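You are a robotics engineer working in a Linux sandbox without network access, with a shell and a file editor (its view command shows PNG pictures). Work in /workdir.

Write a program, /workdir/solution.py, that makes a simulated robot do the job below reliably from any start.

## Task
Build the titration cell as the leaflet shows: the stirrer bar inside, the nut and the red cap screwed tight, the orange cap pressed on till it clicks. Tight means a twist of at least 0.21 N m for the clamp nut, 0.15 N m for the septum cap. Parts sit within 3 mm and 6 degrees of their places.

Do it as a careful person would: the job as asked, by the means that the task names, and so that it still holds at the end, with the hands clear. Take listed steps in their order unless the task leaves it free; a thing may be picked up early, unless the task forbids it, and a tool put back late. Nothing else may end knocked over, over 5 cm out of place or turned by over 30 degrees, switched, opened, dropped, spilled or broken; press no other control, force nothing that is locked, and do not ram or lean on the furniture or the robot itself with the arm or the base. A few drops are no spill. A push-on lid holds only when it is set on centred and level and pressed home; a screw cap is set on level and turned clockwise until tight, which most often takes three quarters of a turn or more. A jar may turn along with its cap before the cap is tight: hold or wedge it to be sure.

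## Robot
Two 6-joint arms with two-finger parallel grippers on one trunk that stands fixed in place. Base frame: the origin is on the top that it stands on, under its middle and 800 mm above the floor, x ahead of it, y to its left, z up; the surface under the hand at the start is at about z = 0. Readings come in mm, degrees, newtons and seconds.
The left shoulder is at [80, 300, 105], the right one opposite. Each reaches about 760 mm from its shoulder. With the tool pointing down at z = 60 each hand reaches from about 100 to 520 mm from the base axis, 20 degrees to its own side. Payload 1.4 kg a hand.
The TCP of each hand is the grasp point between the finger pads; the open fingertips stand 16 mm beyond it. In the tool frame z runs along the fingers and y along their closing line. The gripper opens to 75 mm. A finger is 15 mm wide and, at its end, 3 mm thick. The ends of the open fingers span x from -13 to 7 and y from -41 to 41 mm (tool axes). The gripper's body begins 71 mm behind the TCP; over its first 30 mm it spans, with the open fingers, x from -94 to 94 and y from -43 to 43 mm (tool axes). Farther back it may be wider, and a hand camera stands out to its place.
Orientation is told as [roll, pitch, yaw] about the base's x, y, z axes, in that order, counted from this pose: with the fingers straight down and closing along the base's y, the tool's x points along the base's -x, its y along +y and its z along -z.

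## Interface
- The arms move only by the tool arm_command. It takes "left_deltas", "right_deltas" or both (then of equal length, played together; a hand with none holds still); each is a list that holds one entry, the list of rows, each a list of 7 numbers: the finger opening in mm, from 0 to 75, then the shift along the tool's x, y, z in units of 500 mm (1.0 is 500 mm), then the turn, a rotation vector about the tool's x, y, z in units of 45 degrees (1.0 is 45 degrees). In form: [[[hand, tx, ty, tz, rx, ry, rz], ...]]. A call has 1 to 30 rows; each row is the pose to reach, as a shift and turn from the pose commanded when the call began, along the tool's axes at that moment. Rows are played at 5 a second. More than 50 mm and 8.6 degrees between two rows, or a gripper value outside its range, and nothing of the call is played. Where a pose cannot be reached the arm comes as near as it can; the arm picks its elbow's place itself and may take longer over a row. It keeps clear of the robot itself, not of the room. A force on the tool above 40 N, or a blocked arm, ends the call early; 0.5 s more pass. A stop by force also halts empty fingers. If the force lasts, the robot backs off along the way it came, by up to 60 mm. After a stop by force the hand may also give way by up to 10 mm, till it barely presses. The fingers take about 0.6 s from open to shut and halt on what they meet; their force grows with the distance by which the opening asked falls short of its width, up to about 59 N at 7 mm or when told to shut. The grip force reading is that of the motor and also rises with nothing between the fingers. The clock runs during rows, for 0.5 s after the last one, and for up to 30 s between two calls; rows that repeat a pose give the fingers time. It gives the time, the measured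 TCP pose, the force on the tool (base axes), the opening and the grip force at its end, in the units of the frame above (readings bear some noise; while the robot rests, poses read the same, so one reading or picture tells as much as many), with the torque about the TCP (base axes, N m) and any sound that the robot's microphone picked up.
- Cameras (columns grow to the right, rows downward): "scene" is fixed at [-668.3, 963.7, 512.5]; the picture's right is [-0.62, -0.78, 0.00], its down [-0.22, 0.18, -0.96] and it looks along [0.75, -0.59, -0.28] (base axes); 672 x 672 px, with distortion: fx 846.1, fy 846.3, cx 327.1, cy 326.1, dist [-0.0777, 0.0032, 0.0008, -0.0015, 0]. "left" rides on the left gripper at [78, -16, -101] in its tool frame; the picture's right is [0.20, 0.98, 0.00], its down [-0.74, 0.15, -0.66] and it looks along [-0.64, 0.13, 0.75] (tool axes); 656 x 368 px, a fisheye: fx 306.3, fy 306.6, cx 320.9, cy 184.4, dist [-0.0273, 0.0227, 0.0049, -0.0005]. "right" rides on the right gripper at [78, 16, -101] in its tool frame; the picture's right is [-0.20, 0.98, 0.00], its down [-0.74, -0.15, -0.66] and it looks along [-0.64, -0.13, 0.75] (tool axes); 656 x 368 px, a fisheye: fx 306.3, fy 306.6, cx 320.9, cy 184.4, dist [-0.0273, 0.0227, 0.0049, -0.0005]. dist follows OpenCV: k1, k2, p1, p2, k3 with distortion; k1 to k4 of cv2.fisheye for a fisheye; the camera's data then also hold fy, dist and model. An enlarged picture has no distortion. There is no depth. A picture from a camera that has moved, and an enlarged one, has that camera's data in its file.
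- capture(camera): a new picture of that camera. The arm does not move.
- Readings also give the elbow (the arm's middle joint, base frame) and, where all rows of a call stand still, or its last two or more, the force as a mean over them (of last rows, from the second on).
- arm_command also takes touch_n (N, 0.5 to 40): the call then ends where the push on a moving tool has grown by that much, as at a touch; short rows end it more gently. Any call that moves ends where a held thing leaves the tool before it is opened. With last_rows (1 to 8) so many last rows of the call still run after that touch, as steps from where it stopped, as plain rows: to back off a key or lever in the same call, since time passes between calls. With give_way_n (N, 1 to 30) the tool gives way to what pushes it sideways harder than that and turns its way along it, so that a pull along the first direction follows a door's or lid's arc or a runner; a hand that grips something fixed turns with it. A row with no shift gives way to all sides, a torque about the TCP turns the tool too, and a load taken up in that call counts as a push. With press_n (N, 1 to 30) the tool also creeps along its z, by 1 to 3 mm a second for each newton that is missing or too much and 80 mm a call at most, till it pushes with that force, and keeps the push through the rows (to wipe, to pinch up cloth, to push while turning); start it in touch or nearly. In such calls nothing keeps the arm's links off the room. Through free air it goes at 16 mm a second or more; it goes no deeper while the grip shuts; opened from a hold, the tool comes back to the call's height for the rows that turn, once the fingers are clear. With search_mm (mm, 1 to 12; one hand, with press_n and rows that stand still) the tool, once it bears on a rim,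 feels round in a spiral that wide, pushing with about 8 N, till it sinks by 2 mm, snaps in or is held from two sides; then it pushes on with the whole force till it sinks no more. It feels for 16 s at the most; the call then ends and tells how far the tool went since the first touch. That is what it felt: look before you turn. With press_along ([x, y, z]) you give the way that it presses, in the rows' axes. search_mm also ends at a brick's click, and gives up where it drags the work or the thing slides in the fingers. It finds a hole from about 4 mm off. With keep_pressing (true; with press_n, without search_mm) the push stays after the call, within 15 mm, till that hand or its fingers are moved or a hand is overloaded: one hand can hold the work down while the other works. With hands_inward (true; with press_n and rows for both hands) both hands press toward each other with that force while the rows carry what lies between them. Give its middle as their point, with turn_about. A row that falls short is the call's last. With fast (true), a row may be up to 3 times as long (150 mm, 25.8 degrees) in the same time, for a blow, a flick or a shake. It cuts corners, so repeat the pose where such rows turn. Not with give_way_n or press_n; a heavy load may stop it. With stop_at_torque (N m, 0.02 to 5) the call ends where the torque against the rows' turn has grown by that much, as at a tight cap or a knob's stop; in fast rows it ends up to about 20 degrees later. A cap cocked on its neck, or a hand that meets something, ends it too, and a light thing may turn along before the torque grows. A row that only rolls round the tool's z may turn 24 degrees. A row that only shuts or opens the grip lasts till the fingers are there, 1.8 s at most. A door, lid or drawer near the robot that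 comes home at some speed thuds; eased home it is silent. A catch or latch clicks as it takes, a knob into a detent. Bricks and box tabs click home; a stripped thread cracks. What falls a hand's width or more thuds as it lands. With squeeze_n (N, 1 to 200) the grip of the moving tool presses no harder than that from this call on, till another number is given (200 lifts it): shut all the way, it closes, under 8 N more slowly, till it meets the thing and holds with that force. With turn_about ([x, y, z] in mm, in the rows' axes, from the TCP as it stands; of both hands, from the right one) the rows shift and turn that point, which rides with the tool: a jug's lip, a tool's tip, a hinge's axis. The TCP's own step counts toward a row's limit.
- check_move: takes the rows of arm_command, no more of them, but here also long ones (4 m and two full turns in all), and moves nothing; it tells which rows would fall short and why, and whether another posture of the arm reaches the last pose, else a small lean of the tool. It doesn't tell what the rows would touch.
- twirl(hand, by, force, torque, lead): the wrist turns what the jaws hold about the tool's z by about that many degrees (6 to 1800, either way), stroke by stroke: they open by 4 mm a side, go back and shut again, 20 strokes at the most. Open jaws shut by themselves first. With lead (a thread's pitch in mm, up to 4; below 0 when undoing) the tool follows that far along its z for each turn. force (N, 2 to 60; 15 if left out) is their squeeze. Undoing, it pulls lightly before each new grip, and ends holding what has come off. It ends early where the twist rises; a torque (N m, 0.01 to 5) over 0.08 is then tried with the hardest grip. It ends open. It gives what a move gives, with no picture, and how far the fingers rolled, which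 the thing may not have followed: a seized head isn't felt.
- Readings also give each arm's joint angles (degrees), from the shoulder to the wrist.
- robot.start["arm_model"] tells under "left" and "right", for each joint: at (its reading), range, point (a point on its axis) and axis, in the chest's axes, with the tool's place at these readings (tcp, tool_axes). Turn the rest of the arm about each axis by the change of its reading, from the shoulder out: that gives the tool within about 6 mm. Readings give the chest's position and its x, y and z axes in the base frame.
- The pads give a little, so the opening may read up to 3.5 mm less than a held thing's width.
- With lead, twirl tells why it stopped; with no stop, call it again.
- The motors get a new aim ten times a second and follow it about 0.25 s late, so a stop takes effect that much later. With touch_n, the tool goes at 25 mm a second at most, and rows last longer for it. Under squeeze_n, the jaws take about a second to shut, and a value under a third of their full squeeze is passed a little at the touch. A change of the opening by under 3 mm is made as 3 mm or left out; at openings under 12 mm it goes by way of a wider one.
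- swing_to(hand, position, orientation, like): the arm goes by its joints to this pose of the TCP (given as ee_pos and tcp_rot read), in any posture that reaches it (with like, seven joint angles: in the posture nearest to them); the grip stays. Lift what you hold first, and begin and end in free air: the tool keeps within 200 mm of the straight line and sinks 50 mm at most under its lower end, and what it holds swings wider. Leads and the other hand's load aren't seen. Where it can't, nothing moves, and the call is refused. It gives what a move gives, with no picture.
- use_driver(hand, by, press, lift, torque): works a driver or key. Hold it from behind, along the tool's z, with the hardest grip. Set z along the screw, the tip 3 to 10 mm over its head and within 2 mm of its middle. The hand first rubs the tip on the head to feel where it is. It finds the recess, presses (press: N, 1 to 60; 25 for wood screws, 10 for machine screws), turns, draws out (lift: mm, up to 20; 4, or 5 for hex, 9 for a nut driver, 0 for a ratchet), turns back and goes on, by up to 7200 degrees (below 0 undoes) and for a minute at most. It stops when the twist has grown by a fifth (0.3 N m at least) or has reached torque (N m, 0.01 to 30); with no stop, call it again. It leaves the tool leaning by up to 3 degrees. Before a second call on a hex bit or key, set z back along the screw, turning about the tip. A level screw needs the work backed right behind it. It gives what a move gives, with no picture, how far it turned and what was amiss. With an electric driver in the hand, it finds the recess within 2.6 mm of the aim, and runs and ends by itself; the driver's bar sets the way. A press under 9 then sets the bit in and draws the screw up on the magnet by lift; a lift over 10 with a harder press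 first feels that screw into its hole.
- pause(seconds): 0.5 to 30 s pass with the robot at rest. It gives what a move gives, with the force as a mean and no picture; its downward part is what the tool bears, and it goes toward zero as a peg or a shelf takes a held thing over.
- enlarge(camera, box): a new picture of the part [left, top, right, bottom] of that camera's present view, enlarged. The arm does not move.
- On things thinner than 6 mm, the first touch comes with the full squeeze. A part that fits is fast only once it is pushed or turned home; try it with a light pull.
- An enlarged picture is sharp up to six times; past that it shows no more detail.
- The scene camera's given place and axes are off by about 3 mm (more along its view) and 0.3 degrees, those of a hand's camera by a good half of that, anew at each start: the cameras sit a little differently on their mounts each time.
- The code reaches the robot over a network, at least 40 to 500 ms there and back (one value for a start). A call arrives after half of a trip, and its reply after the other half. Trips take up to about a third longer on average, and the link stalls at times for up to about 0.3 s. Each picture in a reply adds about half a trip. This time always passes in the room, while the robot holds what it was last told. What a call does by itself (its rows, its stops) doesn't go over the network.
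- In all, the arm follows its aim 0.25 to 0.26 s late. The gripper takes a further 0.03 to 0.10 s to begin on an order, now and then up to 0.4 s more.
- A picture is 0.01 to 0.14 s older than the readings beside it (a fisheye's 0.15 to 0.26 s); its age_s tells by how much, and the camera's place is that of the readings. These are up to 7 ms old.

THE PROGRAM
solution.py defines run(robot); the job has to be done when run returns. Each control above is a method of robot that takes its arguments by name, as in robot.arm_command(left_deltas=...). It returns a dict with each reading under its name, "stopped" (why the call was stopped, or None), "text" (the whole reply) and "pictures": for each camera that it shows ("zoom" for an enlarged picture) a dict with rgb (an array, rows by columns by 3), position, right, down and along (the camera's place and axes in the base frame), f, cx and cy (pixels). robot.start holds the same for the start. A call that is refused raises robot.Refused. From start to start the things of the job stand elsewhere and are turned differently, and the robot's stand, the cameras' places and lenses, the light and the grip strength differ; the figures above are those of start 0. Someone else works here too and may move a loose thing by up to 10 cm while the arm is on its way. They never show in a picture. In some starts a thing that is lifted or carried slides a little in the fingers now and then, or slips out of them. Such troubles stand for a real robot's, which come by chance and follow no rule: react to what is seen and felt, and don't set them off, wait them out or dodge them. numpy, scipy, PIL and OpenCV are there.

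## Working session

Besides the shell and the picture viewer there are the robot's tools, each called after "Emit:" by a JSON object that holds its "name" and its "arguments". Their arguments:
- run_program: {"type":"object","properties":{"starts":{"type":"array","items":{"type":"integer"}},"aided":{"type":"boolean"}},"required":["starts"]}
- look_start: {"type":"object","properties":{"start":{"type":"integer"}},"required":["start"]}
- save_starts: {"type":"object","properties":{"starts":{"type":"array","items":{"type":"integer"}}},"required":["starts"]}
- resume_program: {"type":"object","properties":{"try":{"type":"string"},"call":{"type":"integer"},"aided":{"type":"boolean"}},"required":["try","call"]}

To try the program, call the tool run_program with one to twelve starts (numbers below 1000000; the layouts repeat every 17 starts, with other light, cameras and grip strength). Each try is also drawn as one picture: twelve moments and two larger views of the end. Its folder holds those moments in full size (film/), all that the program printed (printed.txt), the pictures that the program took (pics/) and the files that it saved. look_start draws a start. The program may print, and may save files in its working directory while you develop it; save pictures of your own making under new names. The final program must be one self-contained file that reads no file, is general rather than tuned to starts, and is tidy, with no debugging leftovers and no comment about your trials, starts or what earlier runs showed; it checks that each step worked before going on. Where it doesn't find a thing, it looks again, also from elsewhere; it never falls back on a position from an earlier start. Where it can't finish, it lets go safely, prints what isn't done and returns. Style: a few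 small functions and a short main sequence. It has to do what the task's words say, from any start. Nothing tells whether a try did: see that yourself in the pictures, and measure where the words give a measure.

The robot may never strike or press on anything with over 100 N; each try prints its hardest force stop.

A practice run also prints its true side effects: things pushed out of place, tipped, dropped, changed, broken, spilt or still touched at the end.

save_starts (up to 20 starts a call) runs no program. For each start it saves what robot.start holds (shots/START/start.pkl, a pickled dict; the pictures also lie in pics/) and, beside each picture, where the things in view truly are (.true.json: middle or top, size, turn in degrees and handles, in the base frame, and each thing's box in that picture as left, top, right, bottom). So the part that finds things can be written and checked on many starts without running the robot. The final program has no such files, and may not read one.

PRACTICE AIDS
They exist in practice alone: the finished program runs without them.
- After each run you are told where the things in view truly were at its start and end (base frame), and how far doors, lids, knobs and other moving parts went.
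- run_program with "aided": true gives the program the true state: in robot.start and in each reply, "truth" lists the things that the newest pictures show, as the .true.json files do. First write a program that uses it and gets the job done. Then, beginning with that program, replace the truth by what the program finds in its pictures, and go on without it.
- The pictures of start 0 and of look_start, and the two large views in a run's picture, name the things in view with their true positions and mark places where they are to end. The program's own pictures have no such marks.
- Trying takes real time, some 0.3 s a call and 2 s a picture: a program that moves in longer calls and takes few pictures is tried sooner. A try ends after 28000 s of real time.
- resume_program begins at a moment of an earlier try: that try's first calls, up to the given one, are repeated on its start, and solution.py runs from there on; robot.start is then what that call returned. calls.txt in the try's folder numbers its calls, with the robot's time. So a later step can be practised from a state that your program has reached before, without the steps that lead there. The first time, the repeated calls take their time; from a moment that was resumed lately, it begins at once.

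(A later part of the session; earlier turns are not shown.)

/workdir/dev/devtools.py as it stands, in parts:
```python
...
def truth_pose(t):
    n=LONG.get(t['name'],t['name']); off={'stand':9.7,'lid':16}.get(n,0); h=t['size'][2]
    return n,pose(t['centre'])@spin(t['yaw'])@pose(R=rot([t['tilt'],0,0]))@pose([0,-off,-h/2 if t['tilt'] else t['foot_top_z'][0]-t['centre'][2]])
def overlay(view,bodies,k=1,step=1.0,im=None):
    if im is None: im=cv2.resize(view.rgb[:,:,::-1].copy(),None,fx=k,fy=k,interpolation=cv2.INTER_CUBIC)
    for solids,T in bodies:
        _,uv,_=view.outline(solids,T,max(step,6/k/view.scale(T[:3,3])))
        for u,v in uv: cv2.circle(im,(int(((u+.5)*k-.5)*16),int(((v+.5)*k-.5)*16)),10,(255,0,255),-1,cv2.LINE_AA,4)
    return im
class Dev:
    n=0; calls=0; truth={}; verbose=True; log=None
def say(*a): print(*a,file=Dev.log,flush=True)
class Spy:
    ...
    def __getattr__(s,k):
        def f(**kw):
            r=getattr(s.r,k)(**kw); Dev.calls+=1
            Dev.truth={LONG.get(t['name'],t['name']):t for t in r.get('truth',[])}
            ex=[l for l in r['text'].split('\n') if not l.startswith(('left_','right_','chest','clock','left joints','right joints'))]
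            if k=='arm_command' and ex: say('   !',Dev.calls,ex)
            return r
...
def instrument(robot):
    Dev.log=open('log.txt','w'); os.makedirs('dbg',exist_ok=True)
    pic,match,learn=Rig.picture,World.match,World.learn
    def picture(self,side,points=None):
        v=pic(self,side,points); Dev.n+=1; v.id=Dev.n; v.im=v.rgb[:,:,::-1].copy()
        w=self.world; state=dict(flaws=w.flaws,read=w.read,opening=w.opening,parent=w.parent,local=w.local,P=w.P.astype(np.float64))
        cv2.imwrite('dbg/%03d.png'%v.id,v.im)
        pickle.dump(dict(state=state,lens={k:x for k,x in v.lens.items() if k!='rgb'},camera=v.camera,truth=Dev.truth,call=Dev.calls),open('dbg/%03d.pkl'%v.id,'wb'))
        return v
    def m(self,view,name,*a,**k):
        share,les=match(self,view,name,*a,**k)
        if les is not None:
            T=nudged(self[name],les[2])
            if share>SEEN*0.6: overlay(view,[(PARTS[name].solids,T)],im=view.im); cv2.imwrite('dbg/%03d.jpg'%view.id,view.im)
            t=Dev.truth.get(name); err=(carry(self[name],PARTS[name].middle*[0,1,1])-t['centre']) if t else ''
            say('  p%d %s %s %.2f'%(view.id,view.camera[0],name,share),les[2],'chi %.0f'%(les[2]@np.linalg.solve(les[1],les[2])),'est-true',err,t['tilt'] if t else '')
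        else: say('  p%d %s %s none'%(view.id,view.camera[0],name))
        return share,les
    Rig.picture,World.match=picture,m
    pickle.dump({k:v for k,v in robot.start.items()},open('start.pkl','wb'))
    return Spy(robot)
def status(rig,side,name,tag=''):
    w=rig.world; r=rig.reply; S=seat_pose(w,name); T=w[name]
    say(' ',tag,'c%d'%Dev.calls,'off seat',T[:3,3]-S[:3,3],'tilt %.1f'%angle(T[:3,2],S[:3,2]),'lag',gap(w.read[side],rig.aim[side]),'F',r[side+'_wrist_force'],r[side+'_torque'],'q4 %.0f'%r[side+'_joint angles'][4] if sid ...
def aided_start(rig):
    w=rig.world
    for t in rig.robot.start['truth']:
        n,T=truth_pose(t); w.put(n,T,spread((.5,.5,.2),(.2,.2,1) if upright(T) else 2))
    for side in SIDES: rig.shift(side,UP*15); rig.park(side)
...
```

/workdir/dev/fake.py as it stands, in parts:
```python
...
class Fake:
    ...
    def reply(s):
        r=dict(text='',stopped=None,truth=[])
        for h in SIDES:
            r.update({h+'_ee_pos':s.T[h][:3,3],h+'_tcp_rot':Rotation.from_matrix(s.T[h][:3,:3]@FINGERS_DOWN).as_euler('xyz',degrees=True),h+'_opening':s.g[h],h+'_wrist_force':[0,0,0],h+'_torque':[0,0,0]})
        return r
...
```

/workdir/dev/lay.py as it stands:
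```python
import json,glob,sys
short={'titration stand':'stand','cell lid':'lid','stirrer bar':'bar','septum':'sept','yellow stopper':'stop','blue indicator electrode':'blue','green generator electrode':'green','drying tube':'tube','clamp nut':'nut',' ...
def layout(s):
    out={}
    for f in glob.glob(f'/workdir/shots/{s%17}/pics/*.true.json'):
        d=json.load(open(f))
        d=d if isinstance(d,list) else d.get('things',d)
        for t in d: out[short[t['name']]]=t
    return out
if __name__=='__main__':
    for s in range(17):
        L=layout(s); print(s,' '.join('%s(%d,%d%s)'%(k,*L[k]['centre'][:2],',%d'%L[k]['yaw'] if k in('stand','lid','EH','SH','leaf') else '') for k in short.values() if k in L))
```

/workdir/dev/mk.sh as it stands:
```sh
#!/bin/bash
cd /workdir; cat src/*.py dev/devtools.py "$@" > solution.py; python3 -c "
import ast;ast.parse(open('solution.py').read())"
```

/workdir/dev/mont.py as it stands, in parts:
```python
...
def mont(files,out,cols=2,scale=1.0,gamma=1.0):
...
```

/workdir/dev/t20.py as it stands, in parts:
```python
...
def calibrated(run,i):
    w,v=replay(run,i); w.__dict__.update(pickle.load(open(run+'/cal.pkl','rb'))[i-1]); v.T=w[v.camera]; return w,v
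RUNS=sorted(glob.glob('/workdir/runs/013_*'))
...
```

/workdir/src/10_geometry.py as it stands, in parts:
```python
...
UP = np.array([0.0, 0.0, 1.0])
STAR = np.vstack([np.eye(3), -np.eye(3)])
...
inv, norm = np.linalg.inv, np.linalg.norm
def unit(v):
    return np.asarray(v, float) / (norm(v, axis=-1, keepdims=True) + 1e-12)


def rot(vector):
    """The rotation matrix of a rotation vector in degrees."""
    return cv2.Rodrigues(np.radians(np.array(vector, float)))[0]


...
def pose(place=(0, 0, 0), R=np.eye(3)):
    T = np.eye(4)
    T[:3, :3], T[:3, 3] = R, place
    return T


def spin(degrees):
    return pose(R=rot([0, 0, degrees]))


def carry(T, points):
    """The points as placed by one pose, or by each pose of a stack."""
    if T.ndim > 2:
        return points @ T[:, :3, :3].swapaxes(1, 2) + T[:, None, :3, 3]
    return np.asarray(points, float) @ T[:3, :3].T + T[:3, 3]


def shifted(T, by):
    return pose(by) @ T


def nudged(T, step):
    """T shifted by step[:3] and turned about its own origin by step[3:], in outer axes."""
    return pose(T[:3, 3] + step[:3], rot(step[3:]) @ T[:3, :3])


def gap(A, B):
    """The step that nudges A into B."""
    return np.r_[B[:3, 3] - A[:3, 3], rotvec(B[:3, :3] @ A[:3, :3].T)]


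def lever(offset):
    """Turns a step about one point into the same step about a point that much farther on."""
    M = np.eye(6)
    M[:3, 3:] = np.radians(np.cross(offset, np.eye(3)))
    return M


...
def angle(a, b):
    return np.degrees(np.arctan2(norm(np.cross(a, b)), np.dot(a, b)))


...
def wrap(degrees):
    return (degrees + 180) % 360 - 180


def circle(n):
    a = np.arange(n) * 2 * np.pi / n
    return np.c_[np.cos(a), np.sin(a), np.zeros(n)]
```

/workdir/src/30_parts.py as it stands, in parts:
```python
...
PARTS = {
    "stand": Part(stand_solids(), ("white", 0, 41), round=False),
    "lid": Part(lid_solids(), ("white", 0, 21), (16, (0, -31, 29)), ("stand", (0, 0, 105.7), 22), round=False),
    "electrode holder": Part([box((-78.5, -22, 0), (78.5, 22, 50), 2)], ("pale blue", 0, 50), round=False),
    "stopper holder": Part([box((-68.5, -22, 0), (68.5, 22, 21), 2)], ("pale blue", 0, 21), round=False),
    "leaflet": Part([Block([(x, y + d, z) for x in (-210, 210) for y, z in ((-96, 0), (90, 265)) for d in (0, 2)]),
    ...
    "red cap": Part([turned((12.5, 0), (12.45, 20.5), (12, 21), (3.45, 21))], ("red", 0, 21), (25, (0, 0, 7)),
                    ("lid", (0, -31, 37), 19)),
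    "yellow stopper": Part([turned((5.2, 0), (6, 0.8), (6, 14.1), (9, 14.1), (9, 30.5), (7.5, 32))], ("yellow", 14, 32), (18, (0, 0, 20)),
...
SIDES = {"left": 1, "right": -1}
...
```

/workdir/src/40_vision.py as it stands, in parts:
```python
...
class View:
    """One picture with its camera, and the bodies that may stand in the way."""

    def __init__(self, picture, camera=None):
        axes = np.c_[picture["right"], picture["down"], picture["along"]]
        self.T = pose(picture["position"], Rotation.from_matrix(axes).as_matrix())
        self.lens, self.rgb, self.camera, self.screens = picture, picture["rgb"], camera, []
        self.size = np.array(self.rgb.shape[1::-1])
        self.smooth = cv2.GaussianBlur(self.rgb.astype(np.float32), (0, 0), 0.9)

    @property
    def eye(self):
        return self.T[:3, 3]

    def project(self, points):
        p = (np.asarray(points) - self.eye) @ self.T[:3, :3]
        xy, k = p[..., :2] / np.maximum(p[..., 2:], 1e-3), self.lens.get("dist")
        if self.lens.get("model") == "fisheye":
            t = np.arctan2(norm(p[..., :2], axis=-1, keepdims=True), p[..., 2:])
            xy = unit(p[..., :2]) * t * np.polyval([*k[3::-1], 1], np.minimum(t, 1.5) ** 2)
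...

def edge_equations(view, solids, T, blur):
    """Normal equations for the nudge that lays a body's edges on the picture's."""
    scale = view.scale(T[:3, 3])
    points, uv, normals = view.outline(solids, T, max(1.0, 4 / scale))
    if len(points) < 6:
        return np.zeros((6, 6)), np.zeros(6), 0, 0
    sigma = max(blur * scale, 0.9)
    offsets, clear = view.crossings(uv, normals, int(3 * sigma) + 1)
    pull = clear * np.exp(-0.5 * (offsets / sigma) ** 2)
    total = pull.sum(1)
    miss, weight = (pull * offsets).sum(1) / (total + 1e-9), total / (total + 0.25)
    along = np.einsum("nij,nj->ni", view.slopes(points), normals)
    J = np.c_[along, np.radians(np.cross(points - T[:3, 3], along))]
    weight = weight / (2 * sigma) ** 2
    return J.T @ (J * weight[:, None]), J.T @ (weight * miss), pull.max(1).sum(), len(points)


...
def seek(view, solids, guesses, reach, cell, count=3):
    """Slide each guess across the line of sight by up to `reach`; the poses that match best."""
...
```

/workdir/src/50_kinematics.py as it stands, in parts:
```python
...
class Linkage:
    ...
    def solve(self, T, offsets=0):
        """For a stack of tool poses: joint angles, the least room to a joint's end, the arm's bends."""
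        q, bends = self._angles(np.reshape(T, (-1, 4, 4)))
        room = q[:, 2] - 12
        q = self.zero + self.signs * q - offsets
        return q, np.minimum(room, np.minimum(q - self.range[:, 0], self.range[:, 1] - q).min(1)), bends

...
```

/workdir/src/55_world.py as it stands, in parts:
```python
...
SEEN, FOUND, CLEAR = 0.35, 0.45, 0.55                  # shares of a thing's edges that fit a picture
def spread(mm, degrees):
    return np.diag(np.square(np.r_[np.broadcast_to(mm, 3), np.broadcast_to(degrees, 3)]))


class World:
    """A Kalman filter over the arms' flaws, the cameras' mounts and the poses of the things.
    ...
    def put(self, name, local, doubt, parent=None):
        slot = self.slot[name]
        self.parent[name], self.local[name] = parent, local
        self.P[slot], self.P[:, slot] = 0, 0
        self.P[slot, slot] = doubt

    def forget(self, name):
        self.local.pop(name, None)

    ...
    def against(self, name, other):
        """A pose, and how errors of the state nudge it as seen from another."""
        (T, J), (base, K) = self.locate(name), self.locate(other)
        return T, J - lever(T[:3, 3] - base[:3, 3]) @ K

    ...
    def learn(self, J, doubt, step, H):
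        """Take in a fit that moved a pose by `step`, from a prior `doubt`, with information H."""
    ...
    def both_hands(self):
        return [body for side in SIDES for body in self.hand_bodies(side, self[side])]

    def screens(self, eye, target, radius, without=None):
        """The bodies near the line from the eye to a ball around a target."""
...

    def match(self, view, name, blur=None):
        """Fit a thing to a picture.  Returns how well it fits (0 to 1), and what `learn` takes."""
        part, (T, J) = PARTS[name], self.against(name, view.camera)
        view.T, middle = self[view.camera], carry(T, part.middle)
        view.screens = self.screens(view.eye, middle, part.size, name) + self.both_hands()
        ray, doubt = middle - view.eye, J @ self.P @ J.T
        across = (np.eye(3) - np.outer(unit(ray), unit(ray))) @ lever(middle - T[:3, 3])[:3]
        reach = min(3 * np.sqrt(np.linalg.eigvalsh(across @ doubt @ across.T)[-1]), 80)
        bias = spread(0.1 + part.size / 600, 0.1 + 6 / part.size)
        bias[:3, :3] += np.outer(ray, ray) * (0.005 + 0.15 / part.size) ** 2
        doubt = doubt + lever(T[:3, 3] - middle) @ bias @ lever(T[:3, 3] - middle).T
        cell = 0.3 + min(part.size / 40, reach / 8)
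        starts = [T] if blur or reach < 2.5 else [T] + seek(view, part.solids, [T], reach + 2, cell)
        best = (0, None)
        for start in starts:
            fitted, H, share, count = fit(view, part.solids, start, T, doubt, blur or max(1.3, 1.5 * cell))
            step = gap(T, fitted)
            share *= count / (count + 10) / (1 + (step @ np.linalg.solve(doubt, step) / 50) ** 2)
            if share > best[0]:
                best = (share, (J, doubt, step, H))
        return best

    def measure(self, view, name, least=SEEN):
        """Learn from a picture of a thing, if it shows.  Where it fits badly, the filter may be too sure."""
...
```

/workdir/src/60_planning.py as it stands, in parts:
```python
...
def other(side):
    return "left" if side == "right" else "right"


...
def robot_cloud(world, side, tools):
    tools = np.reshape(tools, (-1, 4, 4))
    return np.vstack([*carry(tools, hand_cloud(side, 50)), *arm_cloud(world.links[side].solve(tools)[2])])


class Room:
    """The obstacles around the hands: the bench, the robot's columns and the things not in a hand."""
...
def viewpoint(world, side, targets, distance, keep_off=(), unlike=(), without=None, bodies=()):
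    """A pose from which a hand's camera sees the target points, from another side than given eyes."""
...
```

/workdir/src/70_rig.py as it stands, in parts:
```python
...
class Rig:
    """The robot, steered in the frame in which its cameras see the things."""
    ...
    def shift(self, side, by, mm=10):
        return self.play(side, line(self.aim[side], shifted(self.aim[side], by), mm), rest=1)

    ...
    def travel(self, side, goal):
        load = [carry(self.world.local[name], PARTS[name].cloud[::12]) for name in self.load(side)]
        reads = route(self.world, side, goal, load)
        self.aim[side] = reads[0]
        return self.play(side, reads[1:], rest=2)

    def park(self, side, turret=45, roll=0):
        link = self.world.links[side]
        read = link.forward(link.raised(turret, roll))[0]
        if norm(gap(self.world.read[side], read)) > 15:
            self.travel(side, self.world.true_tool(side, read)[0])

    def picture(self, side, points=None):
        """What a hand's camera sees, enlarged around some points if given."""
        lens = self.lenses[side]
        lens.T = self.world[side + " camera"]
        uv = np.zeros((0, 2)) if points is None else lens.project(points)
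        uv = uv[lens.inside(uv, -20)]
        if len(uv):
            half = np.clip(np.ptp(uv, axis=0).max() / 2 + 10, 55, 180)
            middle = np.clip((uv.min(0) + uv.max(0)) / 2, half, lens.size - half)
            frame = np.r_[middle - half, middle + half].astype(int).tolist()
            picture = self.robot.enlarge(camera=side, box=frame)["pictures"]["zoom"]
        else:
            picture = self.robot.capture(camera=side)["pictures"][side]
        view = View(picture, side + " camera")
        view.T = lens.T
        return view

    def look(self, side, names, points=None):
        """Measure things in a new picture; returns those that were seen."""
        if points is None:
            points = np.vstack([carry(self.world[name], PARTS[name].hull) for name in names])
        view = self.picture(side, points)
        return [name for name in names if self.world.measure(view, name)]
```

```bash
cd /workdir && python3 - <<'EOF'
import re
def sub(f,a,b,n=1):
    s=open(f).read(); assert a in s,(f,a); open(f,'w').write(s.replace(a,b,n))
sub('src/50_kinematics.py','room = q[:, 2] - 12','room = q[:, 2] - 22')
sub('src/30_parts.py','(0, -31, 37), 19','(0, -31, 39.3), 7.1')
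# world: reach
sub('src/55_world.py','''    def match(self, view, name, blur=None):''','''    def reach(self, name, camera):
        """How far across a camera's line of sight a thing may be from where it is expected."""
        T, J = self.against(name, camera)
        middle = carry(T, PARTS[name].middle)
        ray = unit(middle - self[camera][:3, 3])
        across = (np.eye(3) - np.outer(ray, ray)) @ lever(middle - T[:3, 3])[:3] @ J
        return min(3 * np.sqrt(np.linalg.eigvalsh(across @ self.P @ across.T)[-1]), 80)

    def match(self, view, name, blur=None):''')
sub('src/55_world.py','''        ray, doubt = middle - view.eye, J @ self.P @ J.T
        across = (np.eye(3) - np.outer(unit(ray), unit(ray))) @ lever(middle - T[:3, 3])[:3]
        reach = min(3 * np.sqrt(np.linalg.eigvalsh(across @ doubt @ across.T)[-1]), 80)
''','''        ray, doubt, reach = middle - view.eye, J @ self.P @ J.T, self.reach(name, view.camera)
''')
sub('src/70_rig.py','''        view = View(picture, side + " camera")
        view.T = lens.T
        return view

    def look(self, side, names, points=None):
        """Measure things in a new picture; returns those that were seen."""
        if points is None:
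            points = np.vstack([carry(self.world[name], PARTS[name].hull) for name in names])
        view = self.picture(side, points)
        return [name for name in names if self.world.measure(view, name)]''','''        view = View(picture, side + " camera")
        view.T, view.cast = lens.T, lens.cast
        return view

    def look(self, side, name, least=SEEN):
        """Measure a thing in a new picture; True if it was seen."""
        margin = 0.6 * STAR[:, None] * self.world.reach(name, side + " camera")
        points = np.vstack(carry(self.world[name], PARTS[name].hull) + margin)
        return self.world.measure(self.picture(side, points), name, least)''')
sub('src/40_vision.py','''        self.smooth = cv2.GaussianBlur(self.rgb.astype(np.float32), (0, 0), 0.9)
''','''        self.smooth = cv2.GaussianBlur(self.rgb.astype(np.float32), (0, 0), 0.9)
        sample = self.smooth[::3, ::3]
        self.cast = np.median((sample + 4) / (sample.mean(2, keepdims=True) + 4), axis=(0, 1))
        self.grain = max(2.5, 2.5 * np.percentile(norm(self.smooth[::3, 2::3] - self.smooth[::3, :-2:3], axis=2), 40))
''')
s=open('src/40_vision.py').read()
a=s.index('    @property\n    def grain'); b=s.index('def edge_equations')
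open('src/40_vision.py','w').write(s[:a].rstrip()+'\n\n\n'+s[b:])
EOF
cat > src/75_finding.py <<'EOF'


# ---------------------------------------------------------------- finding things

HUES = {"red": (2, 9, 0.25), "orange": (23.5, 8, 0.3), "brass": (48, 17, 0.25), "yellow": (44, 10, 0.3),
        "green": (137, 25, 0.22), "blue": (222, 7, 0.45), "pale blue": (208, 8, 0.2), "tan": (42, 20, 0.1)}
POSTS = [(10, 60), (-40, 90), (-60, 110), (-20, -90), (10, -110)]  # turret and roll of the raised hand
ANCHORS, HOLDERS = ["lid", "stand"], ["electrode holder", "stopper holder"]
SMALL = sorted((name for name in PARTS if PARTS[name].round), key=lambda name: PARTS[name].colour == "grey")


def bench(cell, height=0):
    """A grid of places over the bench."""
    x, y = np.meshgrid(np.arange(-80, 660, cell), np.arange(-680, 680, cell), indexing="ij")
    return np.dstack([x, y, np.full(x.shape, height)]).astype(float)


def from_above(view, image, places):
    """The values of an image at those of the places that are near enough to the camera."""
    values = cv2.remap(np.float32(image), np.float32(view.project(places)), None, cv2.INTER_LINEAR)
    return values * (norm(places - view.eye, axis=2) < 600)


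def tint(view, colour):
    """How well each pixel has a colour (0 to 1), with the camera's cast taken out."""
    hue, saturation, value = cv2.split(cv2.cvtColor(np.float32(view.smooth / view.cast / 255), cv2.COLOR_RGB2HSV))
    if colour in HUES:
        middle, width, least = HUES[colour]
        return np.exp(-(wrap(hue - middle) / width) ** 4) * np.clip((saturation - least) / 0.08 + 0.5, 0, 1)
    if colour == "white":
        strength = (value - 0.33) / 0.15
    else:
        around = cv2.medianBlur(np.uint8(np.clip(value * 255, 0, 255)), 35) / 255
        strength = (abs(np.log((value + 0.05) / (around + 0.05))) - 0.04) / 0.25
    return np.float32(np.clip(strength, 0, 1) * np.clip((0.3 - saturation) / 0.1, 0, 1))


def silhouette(view, clouds):
    """The pixels within the outline of any of some convex clouds."""
    mask = np.zeros(view.rgb.shape[:2], np.uint8)
    for points in clouds:
        points = points[(points - view.eye) @ view.T[:3, 2] > 5]
        if len(points) > 2:
            cv2.fillConvexPoly(mask, cv2.convexHull(np.int32(np.clip(view.project(points), -9e3, 9e3).round())), 1)
    return mask


def pieces(bodies):
    return [carry(T, solid.rough) for solids, T in bodies for solid in solids]


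def uncovered(world, view, colour="white"):
    """The pixels that show neither the hands nor a known thing that could pass for this colour."""
    plain = [] if colour in ("white", "grey", "pale blue") else ["stand", *HOLDERS]
    bodies = [(PARTS[name].solids, world[name]) for name in world.things if name not in plain]
    return 1 - cv2.dilate(silhouette(view, pieces(bodies + world.both_hands())), np.ones((5, 5)))


def spots(world, view, part):
    """Places where a picture shows a patch of a part's colour and size, the clearest first."""
    cell = max(2, part.mark_radius / 5)
    places, radius = bench(cell, part.mark[2] + part.foot), part.mark_radius / cell
    free = uncovered(world, view, part.colour)
    plan, shown = (from_above(view, image, places) for image in (tint(view, part.colour) * free, free))
    middle, around = (cv2.GaussianBlur(plan, (0, 0), k * radius) for k in (0.6, 1.6))
    score = (middle - 1.3 * around) * (cv2.GaussianBlur(shown, (0, 0), 0.6 * radius) > 0.6)
    peaks = (score == cv2.dilate(score, np.ones((int(2 * radius) | 1,) * 2))) & (score > 0.06)
    return places[peaks][np.argsort(-score[peaks])]


def likeness(world, view, part, T):
    """How well a part's colour fills its outline and stays inside it (at most 1)."""
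    paint, free = tint(view, part.colour), uncovered(world, view, part.colour)
    inside = silhouette(view, [carry(T, part.paint)])
    width = int(0.2 * np.sqrt(inside.sum())) + 1
    around = cv2.dilate(inside, np.ones((2 * width + 1,) * 2)) * (1 - inside)
    return (((2 * paint - 1) * inside - paint * around) * free).sum() / ((inside * free).sum() + 20)


def rests(name):
    """The ways in which a thing may rest, each with the doubt in its tilt and turn."""
    part = PARTS[name]
    if not part.round:
        return [([spin(a) for a in range(0, 180 if name in HOLDERS else 360, 10)], (0.2, 0.2, 10))]
    lying = pose(UP * part.width / 2, rot([0, 90, 0])) @ pose(-np.array(part.tips))
    return [([pose(UP * part.foot)], (1, 1, 1) if part.foot else (0.2, 0.2, 1)),
            ([spin(a) @ lying for a in range(0, 360, 15)], (5, 5, 10))]


def on_ray(eye, point, height):
    return eye + (point - eye) * (height - eye[2]) / (point[2] - eye[2])


def identify(world, view, name, spot):
    """Try whether a thing lies behind a spot of its colour; if it does, the world learns its pose."""
    part, best = PARTS[name], (0, None)
    for poses, degrees in rests(name):
        guesses = [shifted(T, on_ray(view.eye, spot, mark[2]) - mark) for T in poses for mark in [carry(T, part.mark)]]
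        view.screens = world.screens(view.eye, spot, 2 * part.size) + world.both_hands()
        for T in seek(view, part.solids, guesses, 4 + part.mark_radius * 0.7, 0.3 + part.size / 50, 4):
            place = on_ray(view.eye, T[:3, 3], poses[0][2, 3])
            prior = name, pose(place, T[:3, :3]), spread((50, 50, 1 if place[2] > 3 else 0.2), degrees)
            world.put(*prior)
            share, lesson = world.match(view, name, 1 + part.size / 25)
            world.forget(name)
            if share > SEEN:
                T = nudged(prior[1], lesson[2])
                colour = likeness(world, view, part, T) if part.colour in HUES else share
                LOG.append((name, share, colour, view.shown(carry(T, part.cloud[::20])), T))
                if colour > 0.4 and view.shown(carry(T, part.cloud[::20])) > 0.5 and share + colour > max(best[0], 1.15):
                    best = (share + colour, prior, lesson)
    if best[1]:
        world.put(*best[1])
        world.learn(*best[2])
    return name in world.things


LOG = []


def missing(world, names):
    return [name for name in names if name not in world.things]


def scan(rig, side, names):
    """Look for the named things in a hand's present view, and closely at what may be one."""
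    world, view = rig.world, rig.picture(side)
    for name in missing(world, names):
        part, view.T = PARTS[name], world[view.camera]
        for spot in spots(world, view, part)[:2]:
            around = spot + STAR * (norm(part.hull - part.mark, axis=1).max() + 10)
            if identify(world, rig.picture(side, around), name, spot):
                break
    view.T = world[view.camera]
    return view


def in_sight(world, side, name, lens):
    points, lens.T = carry(world[name], PARTS[name].cloud[::20]), world[side + " camera"]
    lens.screens = world.screens(lens.eye, points.mean(0), PARTS[name].size, name) + world.both_hands()
    return lens.shown(points) > 0.6 and norm(points.mean(0) - lens.eye) < 600


def tour(rig):
    """Take each hand, held high, through its posts; yields the side at each of them."""
    for side in SIDES:
        rig.grip[side] = 10
        for post in POSTS:
            rig.park(side, *post)
            yield side
        rig.park(side)


def place_leaflet(world, votes, cell):
    """Find the leaflet's front edge in a map of how white the bench looks."""
    x, y = np.meshgrid(*[np.arange(-50, 51) * cell] * 2, indexing="ij")
    found = []
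    for turn in range(-30, 31):
        deep, along = np.tensordot(rot([0, 0, -turn])[:2, :2], [x, y], 1)
        sheet = np.clip(deep / cell + 0.5, 0, 1) * (abs(along) < 210)
        pattern = (2 * sheet - 1) * (abs(deep) < 25) * (abs(along) < 250)
        score = cv2.filter2D(np.float32(votes), -1, np.float32(pattern), borderType=cv2.BORDER_CONSTANT)
        found.append((score.max() / abs(pattern).sum(), turn, bench(cell).reshape(-1, 3)[score.argmax()]))
    score, turn, front = max(found, key=lambda f: f[0])
    LOG.append(score)
    if score > 0.15:
        world.put("leaflet", pose(front) @ spin(turn - 90) @ pose((0, 96, 0)), spread(3, 1))


def survey(rig):
    """Find everything.  The lid and the stand come first, as they show the arms' flaws."""
    world, votes, count = rig.world, 0, 1
    for side in tour(rig):
        known = [name for name in ANCHORS if name in world.things]
        for name in known:
            if in_sight(world, side, name, rig.lenses[side]):
                rig.look(side, name, CLEAR)
        if missing(world, ANCHORS):
            scan(rig, side, ANCHORS)
    for side in tour(rig):
        view = scan(rig, side, ANCHORS + HOLDERS)
        free = uncovered(world, view)
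        votes = votes + from_above(view, (2 * tint(view, "white") - 1) * free, bench(5))
        count = count + from_above(view, free, bench(5))
    place_leaflet(world, votes / count, 5)
    for side in tour(rig):
        if missing(world, SMALL):
            scan(rig, side, SMALL)
    search(rig, ANCHORS + HOLDERS + SMALL)


def search(rig, names, near=None):
    """Look from ever new places, first around a given one, till the named things are found."""
    world, places = rig.world, bench(20, 10)
    need = np.float32(norm(places[..., :2] - (60, 0), axis=2) < 620) * (places[..., 0] < 590)
    if near is not None:
        need *= 1 + 100 * np.exp(-(norm(places[..., :2] - near[:2], axis=2) / 110) ** 2)
    need *= Room(world).tree.query(places)[0] > 5
    eyes = []
    for _ in range(30):
        if not missing(world, names):
            break
        target = places.reshape(-1, 3)[cv2.GaussianBlur(need, (0, 0), 2.5).argmax()]
        for side in sorted(SIDES, key=lambda side: -SIDES[side] * target[1]):
            rig.park(other(side))
            keep_off = [robot_cloud(world, other(side), world[other(side)])]
            goal = viewpoint(world, side, target + circle(6) * 30, 300, keep_off, eyes[-2:])
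            if goal is not None:
                rig.grip[side] = 10
                rig.travel(side, goal)
                view = scan(rig, side, names)
                near_enough = norm(places - view.eye, axis=2) < 450
                need *= 1 - 0.85 * from_above(view, uncovered(world, view), places) * near_enough
                eyes.append(view.eye)
                break
        need *= 1 - 0.6 * np.float32(norm(places - target, axis=2) < 60)
EOF
cat > dev/t25.py <<'EOF'
exec(open('/workdir/dev/t20.py').read().split("if __name__")[0])
ims=[]
for run in RUNS:
    votes,count=0,1
    for i in (1,2,3,4,5,7,8,9,10,11):
        if '107' in run and i>6: continue
        w,v=calibrated(run,i); true=w['leaflet']
        for n in w.things:
            if n not in ANCHORS+HOLDERS: w.forget(n)
        free=uncovered(w,v); votes=votes+from_above(v,(2*tint(v,'white')-1)*free,bench(5)); count=count+from_above(v,free,bench(5))
    place_leaflet(w,votes/count,5); print(run[-3:],'%.2f'%LOG[-1],gap(w['leaflet'],true)[[0,1,5]] if 'leaflet' in w.things else None)
    ims.append(cv2.cvtColor(np.uint8(127+127*(votes/count))[::-1,::-1],cv2.COLOR_GRAY2BGR))
mont(ims,'/tmp/a.png',4)
EOF
python3 dev/t25.py
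```

```text
102 0.38 [224.13 425.02   7.  ]
103 0.50 [ -3. -22.   0.]
104 0.37 [217.37 432.37  10.  ]
105 0.42 [  5.13 -51.02  -1.  ]
106 0.42 [-3.  3. -1.]
107 0.32 [-3.94  8.65 -2.  ]
109 0.33 [-4.  8.  0.]
110 0.39 [-0.94 -2.65  0.  ]
111 0.44 [ 1.06  3.65 -1.  ]
112 0.42 [2. 4. 0.]
113 0.34 [ -3. -46.   2.]
116 0.31 [211. 580.  -5.]
```

View /tmp/a.png

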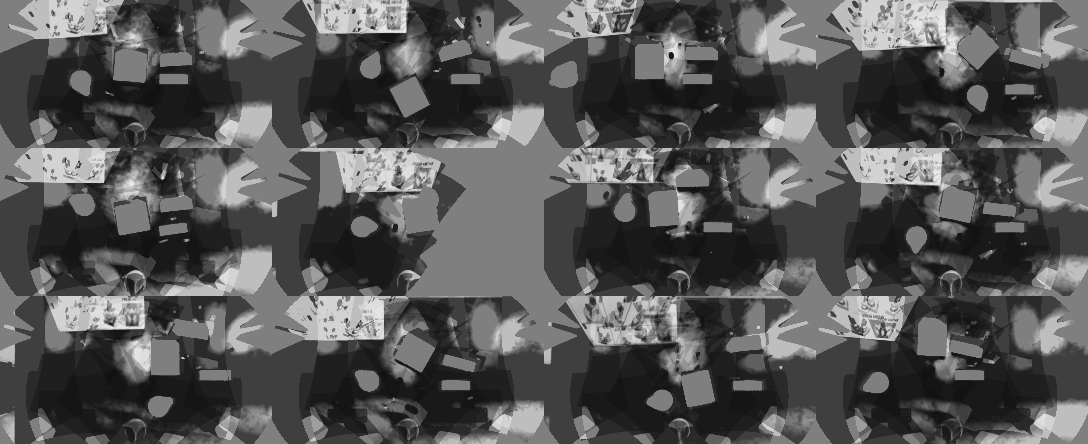

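```bash
cd /workdir && sed -i 's/pattern = (2 \* sheet - 1) \* (abs(deep) < 25) \* (abs(along) < 250)/pattern = (1.7 * sheet - 0.7) * (abs(deep) < 18) * (abs(along) < 245)/' src/75_finding.py && python3 dev/t25.py
```

```text
102 0.40 [-0.63  1.63 -1.  ]
103 0.52 [ -3. -17.   0.]
104 0.29 [-7.63 50.63  0.  ]
105 0.42 [  5.23 -47.7   -2.  ]
106 0.47 [-3.  3. -1.]
107 0.33 [-4. -3.  0.]
109 0.32 [-4.  8.  0.]
110 0.43 [-0.94 -2.65  0.  ]
111 0.46 [ 1.06 -1.35 -1.  ]
112 0.43 [-3.  9.  0.]
113 0.28 [ -3. -36.   2.]
116 0.29 [-3.47 10.03  1.  ]
```

```bash
cd /workdir && python3 - <<'EOF'
s=open('src/75_finding.py').read()
a=s.index('def place_leaflet'); b=s.index('def survey')
s=s[:a]+'''def place_leaflet(world, sightings):
    """Find the pose at which the leaflet looks white in all pictures, and the bench around it does not."""
    slope = np.linspace((0, -91, 7), (0, 30, 180), 10)
    inside = [*np.linspace((-204, -91, 7), (204, -91, 7), 20), *(slope + (204, 0, 0)), *(slope - (204, 0, 0))]
    outside = [*np.linspace((-204, -106, 0), (204, -106, 0), 20), *(slope + (218, 0, 0)), *(slope - (218, 0, 0))]
    best = np.array([540.0, 0, -90])
    for span, count in (((130, 600, 15), (21, 61, 7)), ((14, 60, 5), (9, 25, 9))):
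        tries = best + np.array(list(itertools.product(*map(np.linspace, np.negative(span), span, count))))
        places = carry(np.array([pose((x, y, 0)) @ spin(turn) for x, y, turn in tries]), np.array(inside + outside))
        white, shown = sum(np.array([from_above(view, image, places) for image in images]) for view, *images in sightings)
        score = (2 * white - shown) / (shown + 1) @ np.repeat([1, -0.7], 40) / 68
        best = tries[score.argmax()]
    LOG.append(score.max())
    if score.max() > 0.1:
        world.put("leaflet", pose((*best[:2], 0)) @ spin(best[2]), spread(3, 1))


'''+s[b:]
s=s.replace('''    world, votes, count = rig.world, 0, 1
''','''    world, sightings = rig.world, []
''').replace('''        votes = votes + from_above(view, (2 * tint(view, "white") - 1) * free, bench(5))
        count = count + from_above(view, free, bench(5))
    place_leaflet(world, votes / count, 5)
''','''        sightings.append((view, tint(view, "white") * free, free))
    place_leaflet(world, sightings)
''')
open('src/75_finding.py','w').write(s)
EOF
cat > dev/t25.py <<'EOF'
exec(open('/workdir/dev/t20.py').read().split("if __name__")[0])
for run in RUNS:
    S=[]
    for i in (1,2,3,4,5,7,8,9,10,11):
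        if '107' in run and i>6: continue
        w,v=calibrated(run,i); true=w['leaflet']
        for n in w.things:
            if n not in ANCHORS+HOLDERS: w.forget(n)
        free=uncovered(w,v); S.append((v,tint(v,'white')*free,free))
    t=time.time(); place_leaflet(w,S); print(run[-3:],'%.2f'%LOG[-1],gap(w['leaflet'],true)[[0,1,5]] if 'leaflet' in w.things else None,'%.1fs'%(time.time()-t))
EOF
python3 dev/t25.py
```

```text
102 0.36 [ 2.5  5.  -1. ] 2.9s
103 0.47 [ 0.5   3.   -1.25] 2.9s
104 0.25 [-3. -1.  0.] 3.0s
105 0.39 [  2.  -26.   -0.5] 3.0s
106 0.36 [-1.    3.   -2.25] 3.1s
107 0.33 [ 2.5  -3.   -1.25] 1.7s
109 0.31 [-7.    3.    1.25] 3.1s
110 0.43 [ 0.5   4.   -0.75] 3.1s
111 0.45 [ 3.  -3.  -1.5] 3.0s
112 0.38 [ 0.    4.   -1.25] 3.2s
113 0.30 [-2.5 -1.  -0.5] 3.1s
116 0.27 [-8.5   0.    3.75] 3.1s
```

```bash
cd /workdir && python3 - <<'EOF'
def sub(f,a,b,n=1):
    s=open(f).read(); assert a in s,(f,a); open(f,'w').write(s.replace(a,b,n))
sub('dev/devtools.py',"n=0; calls=0; truth={};","n=0; calls=0; truth={}; known={}; quiet=False;")
sub('dev/devtools.py',"for t in r.get('truth',[])}\n","for t in r.get('truth',[])}; Dev.known.update(Dev.truth); Dev.clock=r['clock']\n")
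sub('dev/devtools.py',"        share,les=match(self,view,name,*a,**k)\n","        share,les=match(self,view,name,*a,**k)\n        if Dev.quiet: return share,les\n")
sub('dev/devtools.py',"    Rig.picture,World.match=picture,m\n","""    Rig.picture,World.match=picture,m
    ident=identify
    def identify_(world,view,name,spot,*a):
        LOG.clear(); Dev.quiet=True; t0=time.process_time(); r=ident(world,view,name,spot,*a); Dev.quiet=False; t=Dev.known.get(name)
        best=max(LOG,key=lambda x:x[1]+x[2],default=None)
        say('  i%d %s %s'%(view.id,name,'FOUND' if r else 'no'),spot.round(),'%.2f %.2f %.2f up %.0f'%(*best[1:4],best[4][2,2]) if best else '-','true off %.0f'%norm((carry(best[4],PARTS[name].middle) if best else spot)[:2]-t['centre'][:2]) if t else '','%.1fs'%(time.process_time()-t0))
        if r: overlay(view,[(PARTS[name].solids,world[name])],im=view.im); cv2.imwrite('dbg/%03d.jpg'%view.id,view.im)
        return r
    globals()['identify']=identify_
""")
open('dev/devtools.py','a').write('''def errors(w):
    out=''
    for n,p in PARTS.items():
        if n not in w.things: out+=' MISSING:'+n; continue
        if n not in Dev.known: out+=' ?'+n; continue
        T=truth_pose(Dev.known[n])[1]; e=carry(w[n],p.middle)-carry(T,p.middle); a=abs(angle(w[n][:3,2],UP)-Dev.known[n]['tilt']) if p.round else abs((gap(w[n],T)[5]+90)%180-90 if 'holder' in n else gap(w[n],T)[5])
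        out+=' %s:%.0f'%(n[:3],norm(e)) if norm(e)<9 and a<6 else ' BAD:%s%s/%.0f'%(n,e.round(),a)
    return out
''')
EOF
cat > dev/main11.py <<'EOF'
def run(robot):
    rig=Rig(instrument(robot)); w=rig.world
    for side in SIDES: rig.shift(side,UP*15); rig.park(side)
    survey(rig)
    say('SURVEY %d calls %d pics %.0fs cpu %.0fs'%(Dev.calls,Dev.n,Dev.clock,time.process_time()),errors(w)); say(w.flaws)
EOF
dev/mk.sh dev/main11.py; sed -i "s/r=dict(text='',stopped=None,truth=\[\])/r=dict(text='',stopped=None,truth=[],clock=0)/" dev/fake.py; cat > dev/t18.py <<'EOF'
exec(open('/workdir/dev/fake.py').read())
exec(open(sys.argv[1]).read())
os.chdir('/tmp'); f=Fake(int(sys.argv[2]))
run(f)
EOF
time timeout 500 python3 dev/t18.py /workdir/dev/main11.py 0; tail -3 /tmp/log.txt | cut -c1-400
```

```text
  i576 stirrer bar no [ 176. -336.   21.] 0.40 0.40 0.77 up 1  0.3s
SURVEY 697 calls 576 pics 0s cpu 241s  MISSING:stand MISSING:lid MISSING:electrode holder ?stopper holder MISSING:leaflet MISSING:stirrer bar MISSING:clamp nut ?septum ?red cap MISSING:yellow stopper MISSING:blue electrode MISSING:green electrode MISSING:drying tube MISSING:orange cap
{'left': array([ 0.06,  1.15,  1.39, -0.62, -0.27, -0.03,  0.1 ,  0.15, -0.01, -0.  ,  0.04,  0.01, -0.87,  0.  ,  0.  , -0.  , -0.  , -0.  , -0.  ]), 'right': array([-0.07, -0.9 , -0.91, -0.89, -0.21,  0.29, -0.07, -0.11, -0.01, -0.  , -0.04, -0.02,  0.25, -0.  , -0.  ,  0.  ,  0.  , -0.  , -0.  ])}
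real	4m0.044s
user	3m59.758s
sys	0m1.495s
```

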